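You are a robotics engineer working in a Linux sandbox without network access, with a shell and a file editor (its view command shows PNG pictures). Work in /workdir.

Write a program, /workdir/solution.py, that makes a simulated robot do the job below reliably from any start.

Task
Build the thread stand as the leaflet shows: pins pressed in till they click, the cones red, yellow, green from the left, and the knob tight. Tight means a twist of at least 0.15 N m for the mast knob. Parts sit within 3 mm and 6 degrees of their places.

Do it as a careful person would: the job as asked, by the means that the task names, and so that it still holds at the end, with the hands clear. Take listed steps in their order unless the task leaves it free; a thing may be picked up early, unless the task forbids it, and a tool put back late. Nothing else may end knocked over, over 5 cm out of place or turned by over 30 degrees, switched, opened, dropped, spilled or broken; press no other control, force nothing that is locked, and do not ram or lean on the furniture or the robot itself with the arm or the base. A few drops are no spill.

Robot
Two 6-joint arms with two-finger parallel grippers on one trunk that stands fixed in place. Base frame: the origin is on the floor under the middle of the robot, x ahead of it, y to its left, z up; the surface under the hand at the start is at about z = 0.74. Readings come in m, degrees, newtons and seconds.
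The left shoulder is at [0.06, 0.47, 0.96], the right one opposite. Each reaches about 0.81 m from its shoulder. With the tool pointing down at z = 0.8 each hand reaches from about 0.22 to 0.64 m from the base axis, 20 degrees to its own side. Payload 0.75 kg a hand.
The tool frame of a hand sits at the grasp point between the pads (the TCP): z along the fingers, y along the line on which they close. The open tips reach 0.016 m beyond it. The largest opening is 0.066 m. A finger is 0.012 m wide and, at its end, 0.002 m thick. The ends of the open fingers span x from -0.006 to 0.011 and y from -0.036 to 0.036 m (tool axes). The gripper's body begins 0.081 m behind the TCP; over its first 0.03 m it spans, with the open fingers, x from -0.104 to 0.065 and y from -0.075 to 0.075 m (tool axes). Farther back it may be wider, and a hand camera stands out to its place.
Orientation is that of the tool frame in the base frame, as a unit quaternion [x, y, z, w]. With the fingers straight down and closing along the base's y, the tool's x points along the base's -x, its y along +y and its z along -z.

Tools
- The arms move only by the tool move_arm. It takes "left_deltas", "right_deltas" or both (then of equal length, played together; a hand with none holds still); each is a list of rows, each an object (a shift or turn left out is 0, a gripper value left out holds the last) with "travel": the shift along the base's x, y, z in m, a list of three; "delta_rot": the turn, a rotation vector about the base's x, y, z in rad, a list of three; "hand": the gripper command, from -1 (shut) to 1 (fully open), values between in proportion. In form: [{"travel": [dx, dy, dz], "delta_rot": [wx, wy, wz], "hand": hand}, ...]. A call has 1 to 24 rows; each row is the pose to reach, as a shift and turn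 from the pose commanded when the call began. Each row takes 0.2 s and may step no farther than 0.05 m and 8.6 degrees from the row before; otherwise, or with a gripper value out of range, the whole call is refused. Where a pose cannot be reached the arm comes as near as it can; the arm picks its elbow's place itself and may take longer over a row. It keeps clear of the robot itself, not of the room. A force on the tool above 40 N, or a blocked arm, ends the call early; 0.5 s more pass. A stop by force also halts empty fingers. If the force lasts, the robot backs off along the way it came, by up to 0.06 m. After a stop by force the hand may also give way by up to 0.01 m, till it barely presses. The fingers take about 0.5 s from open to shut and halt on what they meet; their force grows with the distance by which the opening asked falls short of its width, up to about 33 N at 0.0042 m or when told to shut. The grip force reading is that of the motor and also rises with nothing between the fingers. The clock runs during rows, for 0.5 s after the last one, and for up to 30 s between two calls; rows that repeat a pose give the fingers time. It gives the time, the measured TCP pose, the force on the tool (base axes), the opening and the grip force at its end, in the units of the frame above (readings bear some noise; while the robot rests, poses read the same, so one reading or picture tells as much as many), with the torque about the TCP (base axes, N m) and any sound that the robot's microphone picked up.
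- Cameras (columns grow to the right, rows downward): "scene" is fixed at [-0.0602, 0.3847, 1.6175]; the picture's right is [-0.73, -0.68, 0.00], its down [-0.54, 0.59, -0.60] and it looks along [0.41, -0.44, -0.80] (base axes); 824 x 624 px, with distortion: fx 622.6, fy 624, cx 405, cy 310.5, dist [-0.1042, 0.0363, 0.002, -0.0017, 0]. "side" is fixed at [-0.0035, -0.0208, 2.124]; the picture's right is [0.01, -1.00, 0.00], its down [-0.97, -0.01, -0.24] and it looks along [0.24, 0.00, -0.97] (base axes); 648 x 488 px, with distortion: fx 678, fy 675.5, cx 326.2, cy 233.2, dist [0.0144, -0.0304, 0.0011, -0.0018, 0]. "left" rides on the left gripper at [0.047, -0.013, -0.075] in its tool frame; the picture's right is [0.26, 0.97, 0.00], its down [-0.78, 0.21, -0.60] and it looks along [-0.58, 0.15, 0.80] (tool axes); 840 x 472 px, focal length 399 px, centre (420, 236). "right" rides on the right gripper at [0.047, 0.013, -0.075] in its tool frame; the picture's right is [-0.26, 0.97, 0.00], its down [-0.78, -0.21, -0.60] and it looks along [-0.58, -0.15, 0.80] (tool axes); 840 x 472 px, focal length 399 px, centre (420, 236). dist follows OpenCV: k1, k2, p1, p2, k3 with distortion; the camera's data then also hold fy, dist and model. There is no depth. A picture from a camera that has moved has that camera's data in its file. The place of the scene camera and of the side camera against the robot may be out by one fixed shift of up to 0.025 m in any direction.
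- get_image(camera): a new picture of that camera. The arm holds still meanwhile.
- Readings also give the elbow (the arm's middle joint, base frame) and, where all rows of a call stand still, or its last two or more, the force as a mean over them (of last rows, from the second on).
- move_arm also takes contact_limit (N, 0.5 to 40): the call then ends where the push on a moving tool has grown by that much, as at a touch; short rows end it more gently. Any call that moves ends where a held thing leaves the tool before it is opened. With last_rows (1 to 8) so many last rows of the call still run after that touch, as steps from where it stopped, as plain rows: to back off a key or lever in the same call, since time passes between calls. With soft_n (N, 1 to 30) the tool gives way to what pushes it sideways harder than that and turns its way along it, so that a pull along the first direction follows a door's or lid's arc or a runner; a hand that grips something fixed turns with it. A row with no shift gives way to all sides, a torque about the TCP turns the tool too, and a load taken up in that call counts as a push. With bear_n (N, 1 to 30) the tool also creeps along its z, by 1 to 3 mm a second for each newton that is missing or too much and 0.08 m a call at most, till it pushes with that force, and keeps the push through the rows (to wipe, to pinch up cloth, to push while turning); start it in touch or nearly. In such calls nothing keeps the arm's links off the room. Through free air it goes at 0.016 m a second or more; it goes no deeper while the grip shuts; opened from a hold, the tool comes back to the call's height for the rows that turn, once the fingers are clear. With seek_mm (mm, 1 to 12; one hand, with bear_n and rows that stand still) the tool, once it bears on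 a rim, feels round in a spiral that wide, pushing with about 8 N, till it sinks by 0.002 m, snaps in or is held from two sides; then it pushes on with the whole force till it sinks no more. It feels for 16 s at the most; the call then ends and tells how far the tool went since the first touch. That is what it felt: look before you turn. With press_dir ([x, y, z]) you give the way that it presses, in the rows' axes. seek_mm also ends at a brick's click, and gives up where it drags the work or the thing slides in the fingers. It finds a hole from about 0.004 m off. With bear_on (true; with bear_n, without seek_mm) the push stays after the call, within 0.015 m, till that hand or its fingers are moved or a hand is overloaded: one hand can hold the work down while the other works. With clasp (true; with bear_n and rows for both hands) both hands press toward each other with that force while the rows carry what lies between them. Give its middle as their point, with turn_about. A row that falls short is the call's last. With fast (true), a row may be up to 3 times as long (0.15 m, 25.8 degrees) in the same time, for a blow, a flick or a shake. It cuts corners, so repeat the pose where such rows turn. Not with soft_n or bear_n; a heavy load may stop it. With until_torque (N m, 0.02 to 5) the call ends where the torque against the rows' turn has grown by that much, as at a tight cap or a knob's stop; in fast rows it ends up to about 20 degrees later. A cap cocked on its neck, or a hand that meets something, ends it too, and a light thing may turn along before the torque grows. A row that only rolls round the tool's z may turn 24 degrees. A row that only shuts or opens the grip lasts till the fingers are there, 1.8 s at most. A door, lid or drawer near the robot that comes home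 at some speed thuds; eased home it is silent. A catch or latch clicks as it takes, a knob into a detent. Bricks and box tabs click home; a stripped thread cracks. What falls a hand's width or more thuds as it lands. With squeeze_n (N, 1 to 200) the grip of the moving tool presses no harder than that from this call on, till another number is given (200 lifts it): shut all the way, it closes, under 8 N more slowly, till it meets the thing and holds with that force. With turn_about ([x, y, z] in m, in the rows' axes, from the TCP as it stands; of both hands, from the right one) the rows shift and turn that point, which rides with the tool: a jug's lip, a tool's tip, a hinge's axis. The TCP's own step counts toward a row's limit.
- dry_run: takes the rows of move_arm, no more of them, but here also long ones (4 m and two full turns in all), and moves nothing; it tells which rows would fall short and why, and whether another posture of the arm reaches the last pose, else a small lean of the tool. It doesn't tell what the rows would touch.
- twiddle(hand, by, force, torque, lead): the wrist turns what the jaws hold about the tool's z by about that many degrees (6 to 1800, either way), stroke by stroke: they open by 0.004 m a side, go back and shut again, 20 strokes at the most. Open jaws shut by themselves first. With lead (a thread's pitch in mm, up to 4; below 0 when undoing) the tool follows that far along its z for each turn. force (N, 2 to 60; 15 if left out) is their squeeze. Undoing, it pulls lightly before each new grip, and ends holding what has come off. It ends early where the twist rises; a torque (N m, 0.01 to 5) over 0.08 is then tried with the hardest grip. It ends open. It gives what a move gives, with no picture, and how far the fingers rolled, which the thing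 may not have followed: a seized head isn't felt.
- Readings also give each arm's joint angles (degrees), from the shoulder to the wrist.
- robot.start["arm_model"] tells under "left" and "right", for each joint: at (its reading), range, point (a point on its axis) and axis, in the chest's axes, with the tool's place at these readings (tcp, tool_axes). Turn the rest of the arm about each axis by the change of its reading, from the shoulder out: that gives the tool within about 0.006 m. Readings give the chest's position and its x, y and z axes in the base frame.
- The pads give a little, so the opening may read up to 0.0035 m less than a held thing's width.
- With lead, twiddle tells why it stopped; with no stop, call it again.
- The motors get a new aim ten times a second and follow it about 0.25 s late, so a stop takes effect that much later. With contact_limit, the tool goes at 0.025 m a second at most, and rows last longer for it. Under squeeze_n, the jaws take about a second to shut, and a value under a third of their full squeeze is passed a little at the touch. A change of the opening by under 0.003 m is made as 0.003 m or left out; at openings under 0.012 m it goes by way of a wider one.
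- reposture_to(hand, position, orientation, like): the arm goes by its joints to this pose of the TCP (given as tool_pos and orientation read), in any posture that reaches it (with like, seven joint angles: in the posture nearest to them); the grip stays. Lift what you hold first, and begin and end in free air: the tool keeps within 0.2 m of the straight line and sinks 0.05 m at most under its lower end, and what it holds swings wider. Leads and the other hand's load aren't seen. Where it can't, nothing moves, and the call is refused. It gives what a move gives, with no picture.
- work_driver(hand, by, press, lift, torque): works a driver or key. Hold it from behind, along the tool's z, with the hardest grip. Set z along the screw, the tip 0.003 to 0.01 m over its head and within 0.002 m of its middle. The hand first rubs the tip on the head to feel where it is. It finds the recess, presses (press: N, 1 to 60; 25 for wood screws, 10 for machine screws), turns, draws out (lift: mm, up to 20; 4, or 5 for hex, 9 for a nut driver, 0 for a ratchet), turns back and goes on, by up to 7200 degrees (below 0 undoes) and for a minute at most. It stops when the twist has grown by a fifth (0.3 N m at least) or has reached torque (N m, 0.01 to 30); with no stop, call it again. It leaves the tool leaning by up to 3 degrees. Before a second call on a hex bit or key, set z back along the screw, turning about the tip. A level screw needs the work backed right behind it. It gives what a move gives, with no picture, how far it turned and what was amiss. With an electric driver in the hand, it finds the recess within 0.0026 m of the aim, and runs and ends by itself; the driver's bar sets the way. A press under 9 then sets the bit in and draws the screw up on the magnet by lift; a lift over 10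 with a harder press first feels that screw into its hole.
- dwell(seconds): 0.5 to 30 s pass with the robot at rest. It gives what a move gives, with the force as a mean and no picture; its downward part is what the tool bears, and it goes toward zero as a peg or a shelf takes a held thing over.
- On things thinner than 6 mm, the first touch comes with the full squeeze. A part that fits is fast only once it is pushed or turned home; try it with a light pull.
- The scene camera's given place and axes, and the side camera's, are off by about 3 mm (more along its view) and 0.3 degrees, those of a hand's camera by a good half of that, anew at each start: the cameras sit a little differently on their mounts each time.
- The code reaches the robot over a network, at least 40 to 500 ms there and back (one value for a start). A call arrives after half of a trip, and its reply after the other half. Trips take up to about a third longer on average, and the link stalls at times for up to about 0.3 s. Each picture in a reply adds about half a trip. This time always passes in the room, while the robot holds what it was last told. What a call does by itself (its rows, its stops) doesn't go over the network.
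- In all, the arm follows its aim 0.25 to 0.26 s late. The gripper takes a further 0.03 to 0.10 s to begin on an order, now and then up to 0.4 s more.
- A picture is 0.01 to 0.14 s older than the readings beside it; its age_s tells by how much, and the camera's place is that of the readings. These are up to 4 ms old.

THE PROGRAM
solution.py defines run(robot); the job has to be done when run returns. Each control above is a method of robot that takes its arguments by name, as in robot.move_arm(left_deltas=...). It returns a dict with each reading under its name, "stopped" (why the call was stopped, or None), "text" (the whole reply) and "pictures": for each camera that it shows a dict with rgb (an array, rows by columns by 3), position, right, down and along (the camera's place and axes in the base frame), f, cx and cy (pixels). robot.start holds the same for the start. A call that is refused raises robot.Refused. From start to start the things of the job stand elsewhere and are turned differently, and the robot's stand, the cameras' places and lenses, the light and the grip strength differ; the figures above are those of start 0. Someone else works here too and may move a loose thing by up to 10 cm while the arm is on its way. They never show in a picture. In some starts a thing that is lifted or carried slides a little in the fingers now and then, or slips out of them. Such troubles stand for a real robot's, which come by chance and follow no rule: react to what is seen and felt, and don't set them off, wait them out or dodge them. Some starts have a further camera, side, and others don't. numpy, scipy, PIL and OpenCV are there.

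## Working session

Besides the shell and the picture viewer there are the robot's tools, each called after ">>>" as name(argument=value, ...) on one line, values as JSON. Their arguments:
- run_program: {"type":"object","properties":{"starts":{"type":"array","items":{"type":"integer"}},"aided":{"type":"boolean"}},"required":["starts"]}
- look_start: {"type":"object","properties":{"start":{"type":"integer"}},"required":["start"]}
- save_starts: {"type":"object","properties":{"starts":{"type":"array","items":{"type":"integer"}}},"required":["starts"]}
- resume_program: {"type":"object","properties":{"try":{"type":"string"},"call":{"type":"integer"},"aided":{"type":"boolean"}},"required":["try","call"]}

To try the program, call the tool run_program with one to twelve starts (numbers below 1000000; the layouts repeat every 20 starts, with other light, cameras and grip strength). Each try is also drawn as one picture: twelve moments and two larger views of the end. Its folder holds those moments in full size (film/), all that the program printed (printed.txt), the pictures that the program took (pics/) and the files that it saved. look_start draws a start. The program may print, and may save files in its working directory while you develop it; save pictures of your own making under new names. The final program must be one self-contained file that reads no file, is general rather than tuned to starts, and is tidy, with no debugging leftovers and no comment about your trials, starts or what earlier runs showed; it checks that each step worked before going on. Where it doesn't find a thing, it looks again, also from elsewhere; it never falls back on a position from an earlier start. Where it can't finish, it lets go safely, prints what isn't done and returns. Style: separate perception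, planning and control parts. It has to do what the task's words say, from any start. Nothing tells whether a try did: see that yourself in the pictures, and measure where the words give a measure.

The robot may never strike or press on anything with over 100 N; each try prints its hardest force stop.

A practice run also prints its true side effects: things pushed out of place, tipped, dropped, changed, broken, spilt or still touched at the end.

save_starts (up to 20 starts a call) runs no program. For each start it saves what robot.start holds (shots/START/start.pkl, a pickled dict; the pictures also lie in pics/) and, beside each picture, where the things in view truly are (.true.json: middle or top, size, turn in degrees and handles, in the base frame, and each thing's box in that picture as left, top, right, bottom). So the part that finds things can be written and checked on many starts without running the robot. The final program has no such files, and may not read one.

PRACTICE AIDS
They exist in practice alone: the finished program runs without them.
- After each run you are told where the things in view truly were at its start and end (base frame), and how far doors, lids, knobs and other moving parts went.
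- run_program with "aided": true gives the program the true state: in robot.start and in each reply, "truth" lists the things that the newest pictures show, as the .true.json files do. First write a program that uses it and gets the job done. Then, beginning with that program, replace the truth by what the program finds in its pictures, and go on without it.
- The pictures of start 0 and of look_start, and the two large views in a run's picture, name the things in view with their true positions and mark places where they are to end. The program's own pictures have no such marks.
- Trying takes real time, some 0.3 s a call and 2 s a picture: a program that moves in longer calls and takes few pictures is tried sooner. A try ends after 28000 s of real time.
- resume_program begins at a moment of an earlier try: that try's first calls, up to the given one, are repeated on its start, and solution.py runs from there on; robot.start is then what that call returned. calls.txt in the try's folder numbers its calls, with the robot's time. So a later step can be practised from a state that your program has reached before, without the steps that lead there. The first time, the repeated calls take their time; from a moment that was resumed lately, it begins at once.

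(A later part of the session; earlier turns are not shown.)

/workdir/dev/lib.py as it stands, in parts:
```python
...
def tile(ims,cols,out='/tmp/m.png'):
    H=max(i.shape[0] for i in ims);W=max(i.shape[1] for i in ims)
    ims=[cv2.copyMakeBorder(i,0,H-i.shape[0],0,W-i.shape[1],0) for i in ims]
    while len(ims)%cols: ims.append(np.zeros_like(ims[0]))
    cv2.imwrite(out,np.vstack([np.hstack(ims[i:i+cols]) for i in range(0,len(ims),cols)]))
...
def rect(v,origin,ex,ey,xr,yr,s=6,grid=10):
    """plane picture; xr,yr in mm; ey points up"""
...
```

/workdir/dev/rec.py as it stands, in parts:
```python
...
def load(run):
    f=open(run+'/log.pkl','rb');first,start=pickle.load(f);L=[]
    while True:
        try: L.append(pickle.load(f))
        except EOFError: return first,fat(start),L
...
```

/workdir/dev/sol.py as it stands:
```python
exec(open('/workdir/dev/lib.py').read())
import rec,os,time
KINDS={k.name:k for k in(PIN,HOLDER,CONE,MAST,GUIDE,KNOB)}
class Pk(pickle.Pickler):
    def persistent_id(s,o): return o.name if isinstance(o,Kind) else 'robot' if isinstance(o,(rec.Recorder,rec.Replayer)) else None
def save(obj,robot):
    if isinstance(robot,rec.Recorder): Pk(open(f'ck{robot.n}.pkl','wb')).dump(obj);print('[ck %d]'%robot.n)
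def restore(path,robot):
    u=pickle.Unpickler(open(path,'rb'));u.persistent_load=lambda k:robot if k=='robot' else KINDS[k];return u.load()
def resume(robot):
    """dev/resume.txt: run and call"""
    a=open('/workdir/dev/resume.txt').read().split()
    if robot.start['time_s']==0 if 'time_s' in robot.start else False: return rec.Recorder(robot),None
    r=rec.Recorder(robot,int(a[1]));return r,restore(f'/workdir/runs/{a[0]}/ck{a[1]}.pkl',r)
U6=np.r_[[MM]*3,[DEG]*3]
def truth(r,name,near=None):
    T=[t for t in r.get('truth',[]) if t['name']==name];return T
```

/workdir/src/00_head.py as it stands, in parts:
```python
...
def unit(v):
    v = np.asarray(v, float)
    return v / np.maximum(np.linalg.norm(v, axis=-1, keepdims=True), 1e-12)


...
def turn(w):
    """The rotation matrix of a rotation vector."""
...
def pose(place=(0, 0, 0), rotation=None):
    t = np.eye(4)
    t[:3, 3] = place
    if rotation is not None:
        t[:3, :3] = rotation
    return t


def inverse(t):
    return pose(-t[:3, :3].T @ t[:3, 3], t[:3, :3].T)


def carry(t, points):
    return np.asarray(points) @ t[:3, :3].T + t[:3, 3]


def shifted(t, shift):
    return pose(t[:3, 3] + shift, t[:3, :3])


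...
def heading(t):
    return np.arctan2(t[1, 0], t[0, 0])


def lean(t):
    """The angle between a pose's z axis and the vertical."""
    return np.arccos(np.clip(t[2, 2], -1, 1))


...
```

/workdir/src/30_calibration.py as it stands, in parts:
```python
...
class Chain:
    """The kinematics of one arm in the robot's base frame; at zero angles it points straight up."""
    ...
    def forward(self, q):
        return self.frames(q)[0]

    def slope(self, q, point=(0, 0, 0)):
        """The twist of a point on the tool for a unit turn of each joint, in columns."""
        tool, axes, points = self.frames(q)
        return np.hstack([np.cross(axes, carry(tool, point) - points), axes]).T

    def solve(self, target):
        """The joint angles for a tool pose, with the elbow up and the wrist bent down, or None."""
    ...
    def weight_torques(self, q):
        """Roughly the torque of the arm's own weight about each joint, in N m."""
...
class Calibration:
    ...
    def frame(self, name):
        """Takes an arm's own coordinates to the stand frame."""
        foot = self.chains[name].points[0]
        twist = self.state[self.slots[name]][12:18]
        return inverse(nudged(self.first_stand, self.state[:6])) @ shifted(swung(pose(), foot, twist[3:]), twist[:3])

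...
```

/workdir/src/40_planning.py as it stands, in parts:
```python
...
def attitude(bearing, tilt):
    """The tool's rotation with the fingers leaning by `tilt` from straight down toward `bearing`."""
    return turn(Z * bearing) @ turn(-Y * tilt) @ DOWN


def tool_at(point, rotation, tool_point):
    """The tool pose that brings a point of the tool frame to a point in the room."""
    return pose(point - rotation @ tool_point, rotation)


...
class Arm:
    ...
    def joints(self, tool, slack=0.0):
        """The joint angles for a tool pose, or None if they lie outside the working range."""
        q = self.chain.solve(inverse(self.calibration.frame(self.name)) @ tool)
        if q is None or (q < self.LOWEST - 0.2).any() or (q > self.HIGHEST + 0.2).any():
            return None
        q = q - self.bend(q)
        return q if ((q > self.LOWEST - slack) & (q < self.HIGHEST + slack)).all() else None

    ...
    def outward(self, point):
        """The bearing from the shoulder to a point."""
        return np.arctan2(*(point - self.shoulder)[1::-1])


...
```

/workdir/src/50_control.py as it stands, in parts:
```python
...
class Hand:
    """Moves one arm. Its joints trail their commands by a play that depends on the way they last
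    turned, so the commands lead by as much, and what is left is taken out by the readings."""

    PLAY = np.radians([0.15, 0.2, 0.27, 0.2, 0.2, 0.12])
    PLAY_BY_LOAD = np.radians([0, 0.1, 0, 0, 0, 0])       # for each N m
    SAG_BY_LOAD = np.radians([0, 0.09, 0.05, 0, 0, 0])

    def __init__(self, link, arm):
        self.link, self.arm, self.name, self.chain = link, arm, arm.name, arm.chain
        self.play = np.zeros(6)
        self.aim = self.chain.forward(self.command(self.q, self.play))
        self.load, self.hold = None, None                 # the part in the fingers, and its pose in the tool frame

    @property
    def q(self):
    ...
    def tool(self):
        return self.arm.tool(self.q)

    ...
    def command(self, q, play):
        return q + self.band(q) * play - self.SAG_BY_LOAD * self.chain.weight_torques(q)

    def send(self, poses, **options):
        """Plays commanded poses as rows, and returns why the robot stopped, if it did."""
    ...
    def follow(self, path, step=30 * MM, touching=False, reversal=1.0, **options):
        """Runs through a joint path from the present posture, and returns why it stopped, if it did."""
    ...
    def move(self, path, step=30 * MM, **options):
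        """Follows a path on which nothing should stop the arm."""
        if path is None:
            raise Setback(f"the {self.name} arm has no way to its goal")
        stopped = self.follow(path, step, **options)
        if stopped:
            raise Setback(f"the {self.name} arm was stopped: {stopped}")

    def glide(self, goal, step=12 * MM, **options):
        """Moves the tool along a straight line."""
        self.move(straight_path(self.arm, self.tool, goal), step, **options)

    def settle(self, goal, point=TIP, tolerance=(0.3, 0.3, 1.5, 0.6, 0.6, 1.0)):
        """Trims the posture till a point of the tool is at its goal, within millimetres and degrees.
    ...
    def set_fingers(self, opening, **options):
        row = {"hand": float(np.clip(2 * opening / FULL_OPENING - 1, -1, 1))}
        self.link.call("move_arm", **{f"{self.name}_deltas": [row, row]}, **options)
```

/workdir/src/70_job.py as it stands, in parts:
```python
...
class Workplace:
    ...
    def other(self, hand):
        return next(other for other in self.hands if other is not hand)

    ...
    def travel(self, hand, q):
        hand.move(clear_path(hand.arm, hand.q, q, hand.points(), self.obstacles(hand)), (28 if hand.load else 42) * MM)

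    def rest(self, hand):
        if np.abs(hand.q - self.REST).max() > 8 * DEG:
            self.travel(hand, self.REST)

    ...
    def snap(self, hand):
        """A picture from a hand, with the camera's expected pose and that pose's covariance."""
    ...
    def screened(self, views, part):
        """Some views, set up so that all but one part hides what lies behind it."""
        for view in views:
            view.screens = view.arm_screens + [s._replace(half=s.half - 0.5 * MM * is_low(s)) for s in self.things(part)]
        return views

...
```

>>> resume_program(try="010_start0", call=61, aided=true)

```text
start 0: the program ran to its end; ended at 150 s after 22 calls; force stops 0; side effects: cs pin1 is still touched; cs pin1 does not stay where it was left; picture: runs/011_start0/film.png
truly, at the start (base frame, m): cone holder middle [0.345, -0.22, 0.764], turned -90.0 degrees; serger cone middle [0.412, 0.172, 0.801], turned -51.0 degrees; cone holder middle [0.383, -0.287, 0.764], turned 86.0 degrees; serger cone middle [0.518, 0.277, 0.801], turned 43.0 degrees; cone holder middle [0.345, -0.36, 0.764], turned -90.0 degrees; serger cone middle [0.29, 0.2, 0.801], turned -90.0 degrees; square mast middle [0.43, -0.288, 0.766], turned 2.0 degrees; thread guide middle [0.509, -0.285, 0.763], turned 90.0 degrees; spool pin middle [0.27, -0.22, 0.795], turned -90.0 degrees; spool pin middle [0.27, -0.28, 0.795], turned -90.0 degrees; spool pin middle [0.27, -0.34, 0.795], turned -90.0 degrees; mast knob middle [0.262, 0.267, 0.757], turned 21.0 degrees; stand base middle [0.372, -0.02, 0.772], turned -90.0 degrees; cone stand board middle [0.38, -0.02, 0.751], turned -90.0 degrees; thread stand leaflet middle [0.625, -0.02, 0.883], turned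 -90.0 degrees
truly, at the end (base frame, m): cone holder middle [0.345, -0.22, 0.764], turned -90.0 degrees; serger cone middle [0.412, 0.172, 0.801], turned -51.0 degrees; cone holder middle [0.383, -0.287, 0.764], turned 86.0 degrees; serger cone middle [0.518, 0.277, 0.801], turned 43.0 degrees; cone holder middle [0.345, -0.36, 0.764], turned -90.0 degrees; serger cone middle [0.29, 0.2, 0.801], turned -90.0 degrees; square mast middle [0.43, -0.288, 0.766], turned 22.0 degrees; thread guide middle [0.509, -0.285, 0.763], turned 90.0 degrees; spool pin middle [0.27, -0.22, 0.795], turned -90.0 degrees; spool pin middle [0.348, -0.108, 0.801], turned -80.0 degrees; spool pin middle [0.27, -0.34, 0.795], turned -90.0 degrees; mast knob middle [0.262, 0.267, 0.757], turned 21.0 degrees; cone stand board middle [0.38, -0.02, 0.751], turned -90.0 degrees; stand base middle [0.372, -0.02, 0.772], turned -90.0 degrees; thread stand leaflet middle [0.625, -0.02, 0.883], turned -90.0 degrees
n 0.3 F [-5.4, -6.3, 1.8] w 0.0106 None
-4 foot [ 0.6   0.57 -0.94] lean 0.3 F [-6.2, -8.4, 3.8] w 0.0106 None
-6 foot [ 1.68  1.82 -2.12] lean 0.7 F [1.9, 0.9, 8.1] w 0.0106 None
-8 foot [ 2.    1.94 -3.1 ] lean 0.9 F [3.1, 2.6, 10.6] w 0.0106 None
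-10 foot [ 2.16  2.13 -3.12] lean 1.0 F [-5.7, -7.6, 9.1] w 0.0106 None
-12 foot [ 3.09  3.29 -4.94] lean 0.9 F [-7.2, -8.2, 10.6] w 0.0106 None
bear10 foot [ 3.49  3.61 -4.97] lean 0.9 F [-4.7, -6.2, 13.1] w 0.0106 None
time_s: 142.5
left_tool_pos: [0.1937, -0.0634, 0.8452]
left_orientation: [0.192, 0.903, -0.08, 0.375]
left_wrist_force: [0.5, 2.3, 1.7]
left_mean force: [-0.08, 2.39, 1.72]
left_wrist_torque: [0.05, -0.01, 0.1]
left_width: 0.066
left_gripper_force: 0.0
left_joint angles: [89.5, 37.9, 0.0, 87.6, -57.8, 49.5, 103.0]
left_elbow: [0.062, 0.2392, 1.1601]
right_tool_pos: [0.3601, -0.1079, 0.8109]
right_orientation: [-0.345, 0.938, 0.01, -0.034]
right_wrist_force: [-4.7, -6.2, 13.1]
right_mean force: [-5.37, -7.04, 12.01]
right_wrist_torque: [-0.28, 0.2, 0.04]
right_width: 0.0106
right_gripper_force:
bear20 foot [ 8.11  7.92 -7.15] lean 2.4 F [-1.1, -2.4, 21.8] w 0.0106 None
time_s: 145.5
left_tool_pos: [0.1937, -0.0634, 0.8449]
left_orientation: [0.192, 0.903, -0.08, 0.375]
left_wrist_force: [0.0, -1.3, 1.2]
left_mean force: [-0.22, 1.08, 1.64]
left_wrist_torque: [0.09, -0.06, 0.12]
left_width: 0.066
left_gripper_force: 0.0
left_joint angles: [89.5, 37.9, 0.0, 87.6, -57.9, 49.5, 103.0]
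left_elbow: [0.062, 0.2392, 1.1601]
right_tool_pos: [0.3641, -0.1047, 0.8085]
right_orientation: [-0.346, 0.938, 0.015, -0.023]
right_wrist_force: [-1.1, -2.4, 21.8]
right_mean force: [-1.07, -2.65, 19.44]
right_wrist_torque: [-0.28, 0.23, -0.02]
right_width: 0.0106
right_gripper_f
bear30 foot [ 10.7   13.14 -28.1 ] lean 3.6 F [0.4, -0.5, 31.4] w 0.0 None
time_s: 148.5
left_tool_pos: [0.1937, -0.0632, 0.8447]
left_orientation: [0.192, 0.903, -0.079, 0.375]
left_wrist_force: [0.8, -0.8, 0.6]
left_mean force: [-0.01, -0.84, 1.12]
left_wrist_torque: [0.05, 0.0, 0.09]
left_width: 0.066
left_gripper_force: 0.0
left_joint angles: [89.5, 37.9, 0.0, 87.6, -57.9, 49.5, 103.0]
left_elbow: [0.062, 0.2392, 1.1601]
right_tool_pos: [0.3665, -0.1008, 0.7875]
right_orientation: [-0.348, 0.937, 0.02, -0.014]
right_wrist_force: [0.4, -0.5, 31.4]
right_mean force: [0.64, -0.89, 24.07]
right_wrist_torque: [-0.7, 0.48, 0.12]
right_width: 0.0
right_gripper_force: 29
still foot [ 10.65  13.7  -28.18] lean 3.7 F [-0.2, -0.9, 31.6] w 0.0 None
```

```bash
cd /workdir; grep -v '^left_\|^chest' runs/011_start0/printed.txt | cut -c1-200 | head -12; python3 - <<'E'
import sys;sys.path.insert(0,'/workdir/dev')
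import rec
f,s,L=rec.load('runs/011_start0')
for n,name,a,r in L[-8:]:
    if name=='move_arm': print(n,{k:v for k,v in a.items() if 'deltas' not in k},[l for l in r['text'].split('\n') if not l.startswith(('left_','right_','chest','time'))])
E
```

```text
a foot [1.36 0.57 8.59] lean 0.5 F [-3.9, -4.5, 1.5] w 0.0106 None
b foot [-0.16 -0.08  4.22] lean 0.3 F [-1.5, -3.0, 2.3] w 0.0106 None
2 foot [0.24 0.56 2.63] lean 0.2 F [-2.8, -3.7, 2.0] w 0.0106 None
0 foot [0.56 0.85 1.06] lean 0.5 F [1.7, 1.1, 2.9] w 0.0106 None
-2 foot [ 0.46  0.42 -0.1 ] lean 0.3 F [-5.4, -6.3, 1.8] w 0.0106 None
-4 foot [ 0.6   0.57 -0.94] lean 0.3 F [-6.2, -8.4, 3.8] w 0.0106 None
-6 foot [ 1.68  1.82 -2.12] lean 0.7 F [1.9, 0.9, 8.1] w 0.0106 None
-8 foot [ 2.    1.94 -3.1 ] lean 0.9 F [3.1, 2.6, 10.6] w 0.0106 None
-10 foot [ 2.16  2.13 -3.12] lean 1.0 F [-5.7, -7.6, 9.1] w 0.0106 None
-12 foot [ 3.09  3.29 -4.94] lean 0.9 F [-7.2, -8.2, 10.6] w 0.0106 None
bear10 foot [ 3.49  3.61 -4.97] lean 0.9 F [-4.7, -6.2, 13.1] w 0.0106 None
time_s: 142.5
77 {'bear_n': 10} ["right joints allow a turn about the tool's z of: [160.0, -180.0]"]
79 {'bear_n': 20} ["right joints allow a turn about the tool's z of: [160.0, -180.0]"]
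81 {'bear_n': 30} ["right joints allow a turn about the tool's z of: [160.0, -180.0]"]
83 {} ["right joints allow a turn about the tool's z of: [160.0, -180.0]"]
```

View /workdir/runs/011_start0/v.png

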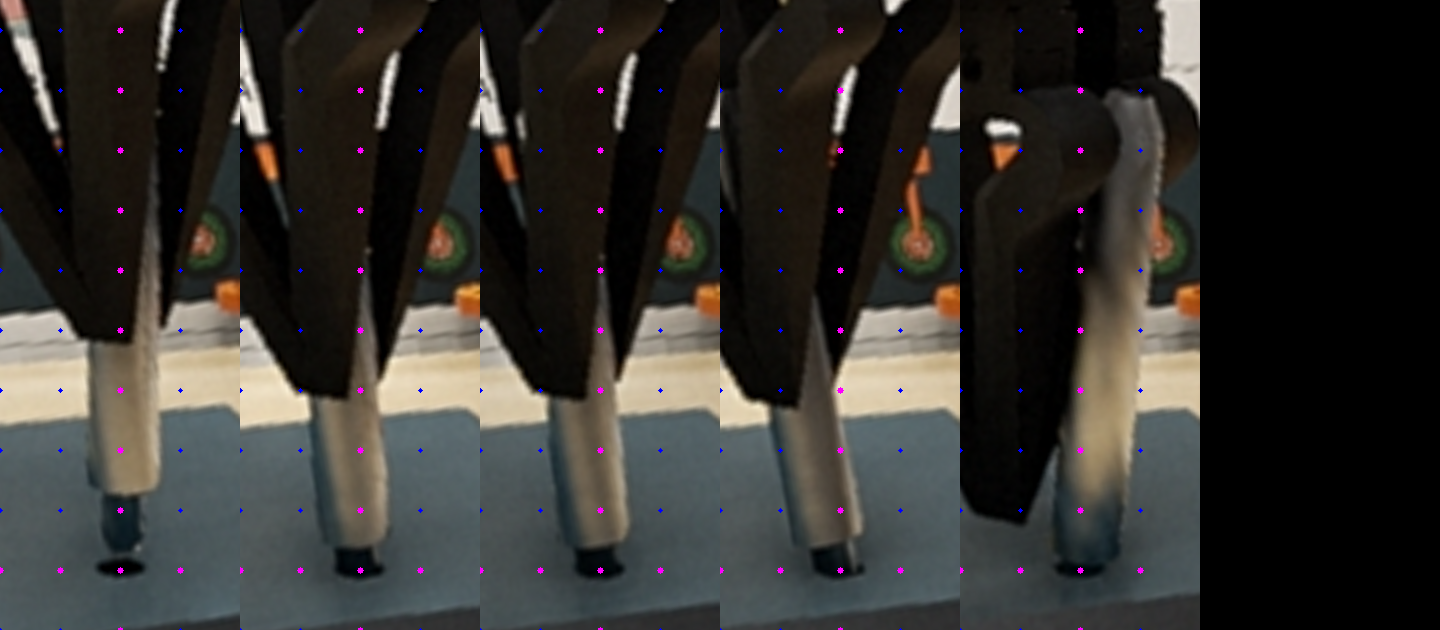

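```bash
cd /workdir; cat > dev/stiff.py <<'E'
from sol import *
from scipy.optimize import least_squares
def data(runs,name):
    L=[];start=None
    for run in runs:
        f,s,l=rec.load('/workdir/runs/'+run);start=start or s;L+=l
    ch=Chain(start,name);D=[];acc=pose();last=np.zeros(6)
    for n,nm,a,r in L:
        if nm!='move_arm': continue
        if 'bear_n' in a: break
        rows=a.get(name+'_deltas')
        if not rows: continue
        row=rows[-1];acc=pose(acc[:3,3]+row.get('travel',np.zeros(3)),turn(np.array(row.get('delta_rot',np.zeros(3))))@acc[:3,:3])
        q=np.radians(r[name+'_joint angles'])[JOINTS];sl=ch.slope(q)[:3]
        q=q+sl.T@np.linalg.solve(sl@sl.T+.03*np.eye(3),r[name+'_tool_pos']-ch.forward(q)[:3,3])
        W=np.r_[r.get(name+'_mean force',r[name+'_wrist_force']),r[name+'_wrist_torque']]
        D.append((acc.copy(),q,ch.slope(q).T@W,ch.weight_torques(q),n))
    return ch,np.radians(start[name+'_joint angles'])[JOINTS],D
if __name__=='__main__':
  for runs,name in((['010_start0','011_start0'],'right'),(['010_start0'],'left'),(['008_start2'],'right'),(['008_start7'],'left')):
    ch,q0,D=data(runs,name)
    def lag(x):
        t0=ch.forward(q0+x[:6]*DEG)
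        return np.array([ch.solve(pose(t0[:3,3]+a[:3,3],a[:3,:3]@t0[:3,:3]))-q for a,q,*_ in D])/DEG
    tau=np.array([d[2] for d in D]);G=np.array([d[3] for d in D])
    def res(x): return np.r_[((lag(x)+tau*x[6:12]+G*x[12:18])/[.05,.05,.05,.1,.1,.1]).ravel(),x[:6],x[12:]]
    s=least_squares(res,np.zeros(18),loss='soft_l1');x=s.x
    print(runs,name,len(D),'x0',x[:6],'\n deg/Nm',np.round(x[6:12],3).tolist(),'Nm/rad',1/x[6:12]/DEG,'\n sag',np.round(x[12:],3).tolist(),'\n rms',(lag(x)+tau*x[6:12]+G*x[12:]).std(0),'lag sd',lag(x).std(0),'tau sd',tau.std(0))
    if len(runs)>1:
        for l,t,g,d in list(zip(lag(x),tau,G,D))[-26:]: print(d[4],l,t,g[1:3])
E
cd dev; python3 stiff.py
```

```text
['010_start0', '011_start0'] right 38 x0 [-0.14 -0.39 -0.66  0.13  0.44 -0.11] 
 deg/Nm [0.16, 0.108, 0.104, 0.397, -0.058, 4.451] Nm/rad [ 358.67  532.71  550.54  144.42 -982.36   12.87] 
 sag [0.0, 0.055, 0.128, -0.295, -3.437, 0.151] 
 rms [0.19 0.51 0.39 0.22 0.35 0.32] lag sd [0.21 0.55 0.46 0.22 0.34 0.36] tau sd [0.49 1.32 2.28 0.13 1.49 0.03]
44 [-0.21 -0.56 -0.26 -0.21  0.36 -0.54] [-0.03 -0.   -1.12  0.08 -0.91  0.02] [2.   3.48]
45 [ 0.57  0.06 -1.81 -0.21  1.11  0.87] [-0.01  0.52  2.53 -0.09  1.55 -0.02] [3.93 2.8 ]
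47 [ 0.49 -0.12 -1.68 -0.21  1.13  0.87] [-0.05  0.5   2.65 -0.13  1.6  -0.01] [3.95 2.79]
48 [ 0.29 -0.05 -0.94  0.38  0.04  0.29] [-0.13  0.27  2.03 -0.2   1.36 -0.05] [4.11 2.69]
49 [-0.1   0.1  -0.89  0.37  0.35 -0.16] [ 0.09 -0.33  0.92 -0.07  0.95 -0.04] [4.15 2.68]
50 [-0.25  0.15 -0.68  0.38  0.64 -0.23] [ 0.33 -0.82 -0.91  0.13  0.07 -0.01] [4.15 2.68]
51 [ 0.03  0.08 -0.41 -0.13  0.74  0.58] [ 0.02 -0.99 -1.31 -0.   -0.38 -0.01] [4.15 2.67]
52 [ 0.03  0.05 -0.32 -0.11  0.64  0.53] [-0.13 -0.87 -0.91 -0.03 -0.35 -0.01] [4.14 2.66]
53 [ 0.13 -0.03 -0.1   0.01  0.44 -0.06] [ 0.02 -1.43 -1.54  0.17 -0.13  0.07] [4.37 2.26]
54 [ 0.17  0.12 -0.19  0.01  0.49 -0.06] [-0.34 -1.5  -1.8  -0.11 -0.29 -0.02] [4.37 2.25]
55 [ 0.17  0.04 -0.2   0.01  0.48 -0.06] [-0.12 -1.32 -1.14 -0.08 -0.08 -0.03] [4.37 2.24]
56 [-0.21 -1.17 -0.92 -0.02  0.67 -0.26] [-0.13  1.57  1.   -0.05 -0.34  0.02] [4.2  2.51]
57 [ 0.07 -0.66 -0.01  0.15 -0.57  0.02] [-0.24  0.06  2.45 -0.1   1.94 -0.  ] [7.35 3.21]
62 [ 0.14 -0.45 -0.27  0.16  0.39 -0.01] [ 0.09 -0.14  1.46 -0.11  0.96 -0.04] [7.36 3.2 ]
63 [ 0.08 -0.43 -0.24  0.03  0.39  0.18] [ 0.3  -0.05  1.65  0.19  1.23  0.03] [7.37 3.18]
64 [ 0.08 -0.53 -0.21 -0.06  0.15 -0.09] [-0.13  0.44  2.38 -0.01  1.4   0.  ] [7.37 3.18]
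65 [ 0.05 -0.53 -0.37 -0.04  0.15 -0.4 ] [-0.63 -0.5   0.8  -0.14  0.82  0.04] [7.37 3.18]
66 [ 0.02 -0.58 -0.5  -0.05  0.35 -0.41] [-0.41 -0.34  0.86 -0.04  0.95  0.07] [7.38 3.18]
68 [-0.26 -0.49  0.01  0.27  0.08 -0.29] [-0.08 -0.53  0.88 -0.12  0.69 -0.02] [7.39 3.17]
69 [ 0.08 -0.31 -0.21 -0.21  0.4  -0.06] [-0.28 -1.39 -1.16  0.04 -0.11  0.  ] [7.38 3.17]
70 [ 0.07 -0.26 -0.66 -0.12  0.52 -0.06] [0.04 0.24 2.38 0.03 1.56 0.02] [7.38 3.16]
71 [ 0.07 -0.21 -0.49 -0.11 -0.14 -0.07] [-0.33 -0.31  2.72 -0.09  2.07  0.05] [7.39 3.16]
72 [ 0.07 -0.11  0.04 -0.11  0.19 -0.07] [-0.43 -3.69 -2.28 -0.04  0.09  0.03] [7.4  3.16]
73 [ 0.1   0.09 -0.09 -0.14  0.32 -0.07] [-0.36 -5.16 -3.64  0.01 -0.3   0.04] [7.39 3.16]
74 [ 0.1   0.31 -0.59 -0.14  0.53 -0.07] [-0.24 -2.89  1.12 -0.07  1.95  0.03] [7.39 3.16]
75 [ 0.1   0.02 -0.01 -0.14 -0.24 -0.07] [ 0.13 -3.4   1.25  0.06  2.24  0.02] [7.43 3.16]
['010_start0'] left 14 x0 [-0.12 -0.94 -0.7   0.02  0.19 -0.01] 
 deg/Nm [0.016, -0.889, 0.073, 0.411, -0.017, 6.511] Nm/rad [ 3502.3    -64.45   787.61   139.36 -3451.86     8.8 ] 
 sag [-0.0, 0.202, 0.141, 0.895, -0.564, 0.049] 
 rms [0.19 0.65 0.23 0.11 0.25 0.26] lag sd [0.2  0.58 0.34 0.24 0.28 0.27] tau sd [0.68 0.65 2.61 0.15 1.99 0.02]
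['008_start2'] right 11 x0 [ 0.03 -0.73 -0.15 -0.06 -0.13  0.12] 
 deg/Nm [-0.022, -0.583, 0.148, 0.116, -0.055, -1.238] Nm/rad [-2592.63   -98.25   387.8    492.63 -1040.63   -46.27] 
 sag [0.0, 0.161, 0.066, 1.177, 0.969, 0.091] 
 rms [0.15 0.64 0.21 0.17 0.15 0.22] lag sd [0.16 0.68 0.5  0.28 0.23 0.22] tau sd [0.46 1.03 3.34 0.16 2.42 0.04]
['008_start7'] left 12 x0 [-0.   -0.66 -0.51 -0.03 -0.07  0.11] 
 deg/Nm [0.059, -0.036, 0.206, 0.437, -0.074, 4.855] Nm/rad [  970.01 -1575.43   278.17   131.24  -769.96    11.8 ] 
 sag [0.0, 0.045, 0.138, 0.839, 0.3, 0.228] 
 rms [0.12 0.64 0.26 0.14 0.28 0.17] lag sd [0.12 0.62 0.62 0.24 0.36 0.21] tau sd [0.73 0.72 2.64 0.15 1.84 0.03]
```

```bash
cd /workdir/dev; cat > play.py <<'E'
from sol import *
from scipy.optimize import least_squares
def data(runs,name):
    L=[];start=None
    for run in runs:
        f,s,l=rec.load('/workdir/runs/'+run);start=start or s;L+=l
    ch=Chain(start,name);D=[];acc=pose();q0=np.radians(start[name+'_joint angles'])[JOINTS];t0=ch.forward(q0);qp=q0
    ab=lambda a:pose(t0[:3,3]+a[:3,3],a[:3,:3]@t0[:3,:3])
    for n,nm,a,r in L:
        if nm!='move_arm': continue
        if 'bear_n' in a or n>69: break
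        rows=a.get(name+'_deltas')
        if not rows: continue
        P=[acc]+[pose(acc[:3,3]+row.get('travel',np.zeros(3)),turn(np.array(row.get('delta_rot',np.zeros(3))))@acc[:3,:3]) for row in rows];acc=P[-1]
        Q=np.array([ch.solve(ab(p)) for p in P])
        # excursion back from the end of the commanded path
        way=np.zeros(6)
        for j in range(6):
            d=Q[-1,j]-Q[::-1,j];k=np.argmax(np.abs(d)>3*DEG)
            if np.abs(d[k])>3*DEG and (d[:k]*d[k]>=-1e-5).all(): way[j]=np.sign(d[k])
        q=np.radians(r[name+'_joint angles'])[JOINTS];sl=ch.slope(q)[:3]
        q=q+sl.T@np.linalg.solve(sl@sl.T+.03*np.eye(3),r[name+'_tool_pos']-ch.forward(q)[:3,3])
        D.append((acc.copy(),q,way,ch.weight_torques(q),n,np.r_[r[name+'_wrist_force'],r[name+'_wrist_torque']]))
    return ch,q0,D
if __name__=='__main__':
  for run in('010_start0','007_start0','008_start1','008_start2','008_start7','008_start10','008_start11'):
   for name in SIDES:
    ch,q0,D=data([run],name);S=np.array([d[2] for d in D]);G=np.array([d[3] for d in D])
    def lag(x):
        t0=ch.forward(q0+x[:6]*DEG)
        return np.array([ch.solve(pose(t0[:3,3]+a[:3,3],a[:3,:3]@t0[:3,:3]))-q for a,q,*_ in D])/DEG
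    def err(x):
        b=np.zeros(6);b[1:3]=x[12:14];c=np.zeros(6);c[1:3]=x[14:16]
        return (lag(x)-S*(x[6:12]+b*np.abs(G))+c*G)*np.abs(S)
    x=least_squares(lambda x:np.r_[err(x).ravel()/.07,x[:6]/1,(x[12:14]-.05)/.05,(x[14:]-.05)/.05],np.zeros(16),loss='soft_l1').x
    print(run,name[0],len(D),'x0',x[:6],'a',x[6:12],'b',x[12:14].round(3).tolist(),'sag',x[14:].round(3).tolist(),'rms',np.sqrt((err(x)**2).sum(0)/np.abs(S).sum(0)))
    if run=='010_start0' and name=='right':
        for l,s,g in zip(lag(x),S,G): print('   ',l,s,g[1:5])
E
python3 play.py
```

```text
010_start0 l 14 x0 [-0.   -1.08 -0.41 -0.1  -0.01 -0.08] a [0.16 0.33 0.1  0.17 0.1  0.19] b [0.054, 0.05] sag [0.168, 0.103] rms [0.14 0.17 0.16 0.14 0.18 0.18]
010_start0 r 25 x0 [-0.07 -0.67 -0.25 -0.06  0.19 -0.08] a [0.15 0.45 0.16 0.16 0.14 0.17] b [0.044, 0.043] sag [0.19, 0.035] rms [0.22 0.14 0.46 0.24 0.32 0.38]
    [ 0.03 -1.21  0.38 -0.19  0.4  -0.25] [-1. -1.  1.  0.  0. -1.] [2.4  3.75 0.03 0.2 ]
    [ 0.55 -0.68  0.07 -0.35 -0.65  0.47] [ 1.  1. -1.  0. -1. -1.] [6.93 3.67 0.   0.12]
    [-0.31 -0.63 -0.51  0.41  0.14  0.1 ] [-1.  1. -1.  1.  1.  1.] [ 8.42  3.53 -0.27 -0.04]
    [ 0.16 -2.43  0.7  -0.38 -0.47 -0.02] [ 1. -1.  1. -1. -1.  0.] [7.56 3.62 0.32 0.05]
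    [-0.04 -1.74  0.06 -0.18 -0.09  0.28] [-1. -1.  1.  1. -1. -1.] [ 5.95  3.55 -0.27  0.15]
    [-0.04 -1.71 -0.   -0.19 -0.08  0.28] [0. 0. 0. 0. 0. 0.] [ 5.95  3.55 -0.27  0.15]
    [ 0.15 -0.5  -0.75 -0.34  0.13 -0.16] [ 1.  1. -1. -1.  1. -1.] [ 7.75  3.56  0.28 -0.04]
    [-0.31 -0.94  0.16 -0.04  0.15  0.22] [-1. -1.  1.  1.  1.  1.] [2.44 3.72 0.05 0.19]
    [-0.15 -0.07  0.04 -0.03 -0.09 -0.33] [ 1.  1.  1.  1. -1.  1.] [3.79 3.41 0.03 0.08]
    [-0.16 -0.48 -0.37 -0.1  -0.05 -0.21] [-1.  1. -1.  0.  1. -1.] [ 5.63  3.5  -0.08  0.09]
    [-0.03 -1.58  0.11 -0.11  0.13  0.38] [-1. -1.  1.  0.  0.  1.] [4.9  3.48 0.04 0.09]
    [-0.32 -1.07  0.39 -0.16  0.29 -0.65] [ 0. -1.  1.  0.  0. -1.] [ 2.03  3.49 -0.08  0.1 ]
    [-0.3  -0.9   0.09 -0.24  0.13 -0.65] [0. 0. 0. 0. 0. 0.] [ 2.    3.48 -0.09  0.1 ]
    [ 0.61 -0.15 -1.4  -0.32  0.71  0.94] [ 1.  1. -1.  0. -1.  1.] [ 3.93  2.8  -0.03  0.09]
    [ 0.53 -0.34 -1.27 -0.31  0.73  0.94] [0. 0. 0. 0. 0. 0.] [ 3.95  2.79 -0.03  0.09]
    [ 0.34 -0.25 -0.53  0.27 -0.38  0.36] [ 0.  0.  0.  0. -1.  0.] [ 4.11  2.69 -0.02  0.09]
    [-0.05 -0.09 -0.48  0.26 -0.08 -0.08] [0. 0. 0. 0. 0. 0.] [ 4.15  2.68 -0.02  0.1 ]
    [-0.21 -0.04 -0.28  0.27  0.22 -0.16] [0. 0. 0. 0. 0. 0.] [ 4.15  2.68 -0.02  0.11]
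    [ 0.07 -0.11 -0.   -0.24  0.31  0.65] [0. 0. 0. 0. 0. 0.] [ 4.15  2.67 -0.03  0.1 ]
    [ 0.08 -0.14  0.08 -0.21  0.22  0.6 ] [0. 0. 0. 0. 0. 0.] [ 4.14  2.66 -0.03  0.1 ]
    [ 0.17 -0.17  0.3  -0.11 -0.03  0.05] [ 0.  1.  0.  0. -1.  0.] [ 4.37  2.26 -0.01  0.1 ]
    [ 0.22 -0.01  0.21 -0.12  0.02  0.05] [0. 0. 0. 0. 0. 0.] [ 4.37  2.25 -0.01  0.1 ]
    [ 0.21 -0.09  0.2  -0.12  0.01  0.05] [0. 0. 0. 0. 0. 0.] [ 4.37  2.24 -0.01  0.1 ]
    [-0.16 -1.35 -0.51 -0.13  0.23 -0.18] [ 0. -1.  0.  0.  1.  0.] [ 4.2   2.51 -0.02  0.09]
    [ 0.13 -0.9   0.54  0.02 -1.08  0.09] [ 1.  1. -1.  0.  0.  1.] [ 7.35  3.21 -0.01  0.09]
007_start0 l 12 x0 [ 0.07 -1.17 -0.18 -0.16 -0.17  0.13] a [0.11 0.73 0.39 0.14 0.21 0.2 ] b [0.015, 0.05] sag [0.163, 0.136] rms [0.11 0.12 0.19 0.18 0.23 0.19]
007_start0 r 12 x0 [ 0.03 -0.66 -0.33  0.03  0.07 -0.12] a [0.08 0.24 0.26 0.23 0.17 0.2 ] b [0.073, 0.054] sag [0.167, 0.103] rms [0.22 0.18 0.29 0.17 0.23 0.29]
008_start1 l 12 x0 [ 0.13 -1.08 -0.06  0.17  0.09  0.08] a [0.2  0.02 0.09 0.23 0.08 0.01] b [0.095, 0.056] sag [0.187, 0.023] rms [0.15 0.14 0.18 0.15 0.15 0.24]
008_start1 r 12 x0 [ 0.12 -0.75 -0.49 -0.04  0.06  0.02] a [0.06 0.2  0.23 0.26 0.15 0.22] b [0.077, 0.059] sag [0.171, 0.145] rms [0.11 0.14 0.17 0.1  0.18 0.16]
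008_start2 l 7 x0 [ 0.03 -0.77 -0.57  0.01  0.18 -0.12] a [0.12 0.47 0.19 0.25 0.14 0.2 ] b [0.042, 0.055] sag [0.172, 0.132] rms [0.05 0.09 0.17 0.12 0.03 0.18]
008_start2 r 11 x0 [ 0.05 -0.71 -0.35 -0.08  0.05  0.05] a [ 0.1  -0.    0.3   0.28  0.21  0.17] b [0.11, 0.047] sag [0.162, 0.11] rms [0.11 0.1  0.17 0.14 0.13 0.15]
008_start7 l 12 x0 [ 0.12 -0.8  -0.39 -0.14 -0.08 -0.03] a [0.03 0.25 0.28 0.21 0.12 0.16] b [0.094, 0.047] sag [0.186, 0.108] rms [0.12 0.11 0.34 0.18 0.33 0.17]
008_start7 r 12 x0 [-0.05 -0.67 -0.46 -0.04  0.01 -0.  ] a [0.16 0.06 0.23 0.12 0.19 0.23] b [0.096, 0.042] sag [0.151, 0.13] rms [0.13 0.14 0.22 0.18 0.13 0.21]
008_start10 l 12 x0 [-0.02 -0.71 -0.63 -0.04  0.02 -0.02] a [0.15 0.36 0.3  0.23 0.09 0.19] b [0.071, 0.059] sag [0.144, 0.153] rms [0.15 0.08 0.12 0.09 0.22 0.21]
008_start10 r 13 x0 [ 0.2  -0.84 -0.23 -0.09 -0.16  0.19] a [0.14 0.54 0.26 0.25 0.07 0.12] b [0.041, 0.056] sag [0.162, 0.091] rms [0.16 0.16 0.25 0.16 0.3  0.11]
008_start11 l 12 x0 [ 0.09 -0.76 -0.19  0.01 -0.04  0.08] a [0.16 0.4  0.24 0.29 0.19 0.16] b [0.044, 0.035] sag [0.143, 0.066] rms [0.14 0.13 0.22 0.13 0.21 0.18]
008_start11 r 13 x0 [ 0.   -0.76 -0.31 -0.08 -0.01  0.04] a [0.13 0.41 0.02 0.15 0.17 0.19] b [0.057, 0.054] sag [0.171, 0.07] rms [0.2  0.1  0.15 0.18 0.18 0.19]
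```

```bash
cd /workdir; echo "010_start0 43" > dev/resume.txt; cat > dev/exp.py <<'E'
import sys;sys.path.insert(0,'/workdir/dev')
from sol import *
def run(robot):
    robot,w=resume(robot)
    h=w.hands[1];P=np.array([10,-100,15.6])*MM
    w.rest(w.hands[0]);h.set_fingers(0)
    g=tool_at(P,attitude(h.arm.outward(P),0),TIP)
    w.travel(h,h.arm.joints(shifted(g,30*MM*Z)));h.glide(shifted(g,4*MM*Z));h.follow([h.arm.joints(shifted(g,-12*MM*Z))],touching=True)
    qc=h.chain.solve(h.aim);D=[]
    rng=np.random.default_rng(0)
    steps=[np.zeros(6)]+[s*np.eye(6)[j]*a for j,a in enumerate((1.,.5,.6,2.,1.,3.)) for s in(1,-1)]+[np.array([0,k,k*.6,0,0,0]) for k in(.5,1,1.5,2,1,0)]
    for d in steps:
        t=h.chain.forward(qc+d*DEG);h.send([t]*6);r=w.link.reading
        D.append((qc+d*DEG,h.q,np.r_[r['right_mean force'],r['right_wrist_torque']],h.chain.slope(h.q)))
        print(d,(qc+d*DEG-h.q)/DEG,D[-1][2],(carry(h.tool,TIP)-P)/MM,r['stopped'])
    pickle.dump(D,open('D.pkl','wb'))
    h.send([shifted(h.aim,30*MM*Z)]*2)
E
```

```text
(no output)
```

>>> resume_program(try="010_start0", call=43, aided=true)

```text
start 0: the program ran to its end; ended at 128 s after 24 calls; force stops 1, the hardest at 40 N; side effects: none; picture: runs/012_start0/film.png
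truly, at the start (base frame, m): cone holder middle [0.345, -0.22, 0.764], turned -90.0 degrees; serger cone middle [0.412, 0.172, 0.801], turned -51.0 degrees; cone holder middle [0.383, -0.287, 0.764], turned 86.0 degrees; serger cone middle [0.518, 0.277, 0.801], turned 43.0 degrees; cone holder middle [0.345, -0.36, 0.764], turned -90.0 degrees; serger cone middle [0.29, 0.2, 0.801], turned -90.0 degrees; square mast middle [0.43, -0.288, 0.766], turned 2.0 degrees; thread guide middle [0.509, -0.285, 0.763], turned 90.0 degrees; spool pin middle [0.27, -0.22, 0.795], turned -90.0 degrees; spool pin middle [0.27, -0.28, 0.795], turned -90.0 degrees; spool pin middle [0.27, -0.34, 0.795], turned -90.0 degrees; mast knob middle [0.262, 0.267, 0.757], turned 21.0 degrees; stand base middle [0.372, -0.02, 0.772], turned -90.0 degrees; cone stand board middle [0.38, -0.02, 0.751], turned -90.0 degrees; thread stand leaflet middle [0.625, -0.02, 0.883], turned -90.0 degrees
truly, at the end (base frame, m): cone holder middle [0.345, -0.22, 0.764], turned -90.0 degrees; serger cone middle [0.412, 0.172, 0.801], turned -51.0 degrees; cone holder middle [0.383, -0.287, 0.764], turned 86.0 degrees; serger cone middle [0.518, 0.277, 0.801], turned 43.0 degrees; cone holder middle [0.345, -0.36, 0.764], turned -90.0 degrees; serger cone middle [0.29, 0.2, 0.801], turned -90.0 degrees; square mast middle [0.43, -0.287, 0.766], turned 2.0 degrees; thread guide middle [0.509, -0.285, 0.763], turned 90.0 degrees; spool pin middle [0.27, -0.22, 0.795], turned -90.0 degrees; spool pin middle [0.27, -0.28, 0.795], turned -90.0 degrees; spool pin middle [0.27, -0.34, 0.795], turned -90.0 degrees; mast knob middle [0.262, 0.267, 0.757], turned 21.0 degrees; cone stand board middle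 [0.38, -0.02, 0.751], turned -90.0 degrees; stand base middle [0.372, -0.02, 0.772], turned -90.0 degrees; thread stand leaflet middle [0.625, -0.02, 0.883], turned -90.0 degrees; orange t-shirt middle [0.371, 0.526, 0.777], its own corners (two of the hem, then the upper outer ends) [[0.375, 0.447, 0.746], [0.367, 0.519, 0.746], [0.469, 0.575, 0.746], [0.294, 0.471, 0.746]], the middle of its top edge [0.394, 0.61, 0.75], 20% lying open
[0. 0. 0. 0. 0. 0.] [-0.34  1.58  0.39 -0.29 -1.2   0.05] [-3.33 -1.56 22.67 -0.3   0.43 -0.1 ] [0.51 3.14 0.13] None
[1. 0. 0. 0. 0. 0.] [ 0.64  1.61  0.31 -0.19 -1.1   0.15] [-2.5  -3.57 23.61 -0.41  0.33 -0.08] [0.56 3.04 0.1 ] None
[-1. -0. -0. -0. -0. -0.] [-1.24  1.64  0.28 -0.58 -1.    0.55] [-5.47 -0.73 23.45 -0.41  0.25  0.05] [0.67 3.36 0.24] None
[0.  0.5 0.  0.  0.  0. ] [-0.3   2.19  0.2  -0.37 -0.9   0.45] [-3.49 -1.37 26.19 -0.3   0.42  0.  ] [0.7  3.22 0.22] None
[-0.  -0.5 -0.  -0.  -0.  -0. ] [-0.39  1.27  0.02 -0.17 -0.68  0.15] [-2.03 -0.48 19.14 -0.29  0.4  -0.01] [0.59 3.25 0.2 ] None
[0.  0.  0.6 0.  0.  0. ] [-0.33  1.89  0.41 -0.28 -0.4   0.25] [-0.6   0.82 23.38 -0.37  0.28  0.  ] [0.65 3.2  0.27] None
[-0.  -0.  -0.6 -0.  -0.  -0. ] [-0.35  1.48 -0.03 -0.29 -1.33  0.25] [-14.77 -13.89  22.27  -0.07  -0.01  -0.03] [0.76 3.45 0.1 ] None
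[0. 0. 0. 2. 0. 0.] [ 0.27  1.53  0.49  0.12 -1.22  0.55] [-3.43 -4.78 22.91 -0.45  0.26  0.15] [1.01 3.37 0.23] None
[-0. -0. -0. -2. -0. -0.] [-0.85  1.53  0.5  -0.89 -1.12  0.05] [-6.7  -2.7  20.91 -0.17  0.34 -0.16] [1.17 3.82 0.26] None
[0. 0. 0. 0. 1. 0.] [-0.42  1.53  0.52 -0.08 -0.2   0.55] [-2.4  -0.65 18.21 -0.14 -0.04  0.13] [1.06 3.66 0.31] None
[-0. -0. -0. -0. -1. -0.] [-0.41  1.73  0.12 -0.08 -1.6   0.55] [-5.6  -5.1  25.11 -0.47  0.38  0.12] [1.19 3.8  0.25] None
[0. 0. 0. 0. 0. 3.] [-0.31  1.73  0.14 -0.18 -0.59  0.85] [-5.77 -4.84 20.06 -0.14 -0.03  0.12] [1.63 3.69 0.35] None
[-0. -0. -0. -0. -0. -3.] [-0.41  1.72  0.17 -0.18 -0.57 -0.25] [-8.11 -6.56 20.   -0.05  0.06 -0.04] [1.41 4.17 0.38] None
[0.  0.5 0.3 0.  0.  0. ] [-0.39  2.23  0.44 -0.07 -0.49  0.65] [-1.84 -0.99 25.55 -0.35  0.22  0.14] [1.77 4.03 0.37] None
[0.  1.  0.6 0.  0.  0. ] [-0.35  2.73  0.74 -0.09 -0.49  0.65] [-4.43 -3.95 29.93 -0.27  0.08  0.13] [1.92 3.88 0.36] None
[0.  1.5 0.9 0.  0.  0. ] [-0.33  3.28  0.99 -0.18 -0.51  0.65] [-2.18 -1.33 34.72 -0.46  0.24  0.15] [1.72 3.73 0.58] None
[0.  2.  1.2 0.  0.  0. ] [-0.53  3.73  1.34  0.22 -0.49  0.55] [-5.08 -3.94 38.51  0.07 -0.14  0.  ] [1.56 4.31 0.41] stopped in row 6 (right hand): the force on the tool passed its limit at 40 N (the readings are from after the stop); the commanded pose is now the measured one
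[0.  1.  0.6 0.  0.  0. ] [-0.57  2.75  1.29  0.14 -0.63  0.45] [-1.87 -2.03 -3.16  0.    0.09 -0.01] [3.31 7.05 2.89] None
[0. 0. 0. 0. 0. 0.] [-0.49  2.04  1.55 -0.07 -0.68  0.65] [-0.04  0.51 -5.57 -0.11  0.04 -0.03] [ 7.86 11.73  9.24] None
```

```bash
cd /workdir; cat runs/012_start0/printed.txt
```

```text
[0. 0. 0. 0. 0. 0.] [-0.34  1.58  0.39 -0.29 -1.2   0.05] [-3.33 -1.56 22.67 -0.3   0.43 -0.1 ] [0.51 3.14 0.13] None
[1. 0. 0. 0. 0. 0.] [ 0.64  1.61  0.31 -0.19 -1.1   0.15] [-2.5  -3.57 23.61 -0.41  0.33 -0.08] [0.56 3.04 0.1 ] None
[-1. -0. -0. -0. -0. -0.] [-1.24  1.64  0.28 -0.58 -1.    0.55] [-5.47 -0.73 23.45 -0.41  0.25  0.05] [0.67 3.36 0.24] None
[0.  0.5 0.  0.  0.  0. ] [-0.3   2.19  0.2  -0.37 -0.9   0.45] [-3.49 -1.37 26.19 -0.3   0.42  0.  ] [0.7  3.22 0.22] None
[-0.  -0.5 -0.  -0.  -0.  -0. ] [-0.39  1.27  0.02 -0.17 -0.68  0.15] [-2.03 -0.48 19.14 -0.29  0.4  -0.01] [0.59 3.25 0.2 ] None
[0.  0.  0.6 0.  0.  0. ] [-0.33  1.89  0.41 -0.28 -0.4   0.25] [-0.6   0.82 23.38 -0.37  0.28  0.  ] [0.65 3.2  0.27] None
[-0.  -0.  -0.6 -0.  -0.  -0. ] [-0.35  1.48 -0.03 -0.29 -1.33  0.25] [-14.77 -13.89  22.27  -0.07  -0.01  -0.03] [0.76 3.45 0.1 ] None
[0. 0. 0. 2. 0. 0.] [ 0.27  1.53  0.49  0.12 -1.22  0.55] [-3.43 -4.78 22.91 -0.45  0.26  0.15] [1.01 3.37 0.23] None
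[-0. -0. -0. -2. -0. -0.] [-0.85  1.53  0.5  -0.89 -1.12  0.05] [-6.7  -2.7  20.91 -0.17  0.34 -0.16] [1.17 3.82 0.26] None
[0. 0. 0. 0. 1. 0.] [-0.42  1.53  0.52 -0.08 -0.2   0.55] [-2.4  -0.65 18.21 -0.14 -0.04  0.13] [1.06 3.66 0.31] None
[-0. -0. -0. -0. -1. -0.] [-0.41  1.73  0.12 -0.08 -1.6   0.55] [-5.6  -5.1  25.11 -0.47  0.38  0.12] [1.19 3.8  0.25] None
[0. 0. 0. 0. 0. 3.] [-0.31  1.73  0.14 -0.18 -0.59  0.85] [-5.77 -4.84 20.06 -0.14 -0.03  0.12] [1.63 3.69 0.35] None
[-0. -0. -0. -0. -0. -3.] [-0.41  1.72  0.17 -0.18 -0.57 -0.25] [-8.11 -6.56 20.   -0.05  0.06 -0.04] [1.41 4.17 0.38] None
[0.  0.5 0.3 0.  0.  0. ] [-0.39  2.23  0.44 -0.07 -0.49  0.65] [-1.84 -0.99 25.55 -0.35  0.22  0.14] [1.77 4.03 0.37] None
[0.  1.  0.6 0.  0.  0. ] [-0.35  2.73  0.74 -0.09 -0.49  0.65] [-4.43 -3.95 29.93 -0.27  0.08  0.13] [1.92 3.88 0.36] None
[0.  1.5 0.9 0.  0.  0. ] [-0.33  3.28  0.99 -0.18 -0.51  0.65] [-2.18 -1.33 34.72 -0.46  0.24  0.15] [1.72 3.73 0.58] None
[0.  2.  1.2 0.  0.  0. ] [-0.53  3.73  1.34  0.22 -0.49  0.55] [-5.08 -3.94 38.51  0.07 -0.14  0.  ] [1.56 4.31 0.41] stopped in row 6 (right hand): the force on the tool passed its limit at 40 N (the readings are from after the stop); the commanded pose is now the measured one
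[0.  1.  0.6 0.  0.  0. ] [-0.57  2.75  1.29  0.14 -0.63  0.45] [-1.87 -2.03 -3.16  0.    0.09 -0.01] [3.31 7.05 2.89] None
[0. 0. 0. 0. 0. 0.] [-0.49  2.04  1.55 -0.07 -0.68  0.65] [-0.04  0.51 -5.57 -0.11  0.04 -0.03] [ 7.86 11.73  9.24] None
```

```bash
cd /workdir; python3 - <<'E'
s=open('src/50_control.py').read()
s=s.replace("""    PLAY = np.radians([0.15, 0.2, 0.27, 0.2, 0.2, 0.12])
    PLAY_BY_LOAD = np.radians([0, 0.1, 0, 0, 0, 0])       # for each N m
    SAG_BY_LOAD = np.radians([0, 0.09, 0.05, 0, 0, 0])
""","""    PLAY = np.radians([0.13, 0.28, 0.22, 0.21, 0.16, 0.17])
    PLAY_BY_LOAD = np.radians([0, 0.065, 0.03, 0, 0, 0])  # for each N m
    SAG_BY_LOAD = np.radians([0, 0.16, 0.1, 0, 0, 0])
    GIVE = np.radians([1.2, 0.22, 0.25, 5.5, 1.5, 5.5])
""")
open('src/50_control.py','w').write(s)
E
echo "010_start0 61" > dev/resume.txt; cat > dev/exp.py <<'E'
import sys;sys.path.insert(0,'/workdir/dev')
from sol import *
def run(robot):
    robot,(w,tr)=resume(robot)
    h=tr.hand;o=w.other(h);ims=[];h.aim=h.chain.forward(h.command(h.q,h.play))
    def st(tag):
        r=w.link.reading;p=h.tool@h.hold
        print(tag,'foot',(p[:3,3]-HOLES[2])/MM,'lean %.1f'%(lean(p)/DEG),'F',r.get('right_mean force',r['right_wrist_force']),'w',r['right_width'],r['stopped'] or '',[l for l in r['text'].split('\n') if not l.startswith(('left','right','chest','time'))] or '')
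    def pic():
        V=w.screened([w.snap(o)[0]],tr.part);v=V[0];g=h.tool@h.hold
        ims.append(rect(v,HOLES[2],unit(np.cross(HOLES[2]-v.eye,Z)),Z,(-15,15),(-10,60),s=8))
    goal=pose(HOLES[2])@pose(rotation=turn(Z*heading(h.tool@h.hold)))@inverse(h.hold)
    h.glide(shifted(goal,8*MM*Z));st('a');h.settle(shifted(goal,5*MM*Z),h.hold[:3,3]);st('b');pic()
    h.move([h.arm.joints(shifted(h.tool,-4*MM*Z))]);st('c')
    h.move([h.arm.joints(shifted(h.tool,-5*MM*Z))]);st('d');pic()
    qc=h.chain.solve(h.aim);R=h.arm.calibration.frame(h.name)[:3,:3]
    for k in range(12):
        q=h.q;S=h.chain.slope(q,PINCH)
        miss=gap(goal@pose(PINCH),h.tool@pose(PINCH));miss[2]=0
        qc=qc+h.GIVE*(S[:3].T@(R.T@(-3*Z)))+0.7*np.linalg.solve(S,np.kron(np.eye(2),R.T)@miss)
        t=h.chain.forward(qc);h.send([t]*3);st(k)
        if k%2: pic()
        if w.link.reading['right_mean force'][2]>34 if 'right_mean force' in w.link.reading else w.link.reading['right_wrist_force'][2]>34: break
    tile(ims,8,'v.png')
E
```

```text
(no output)
```

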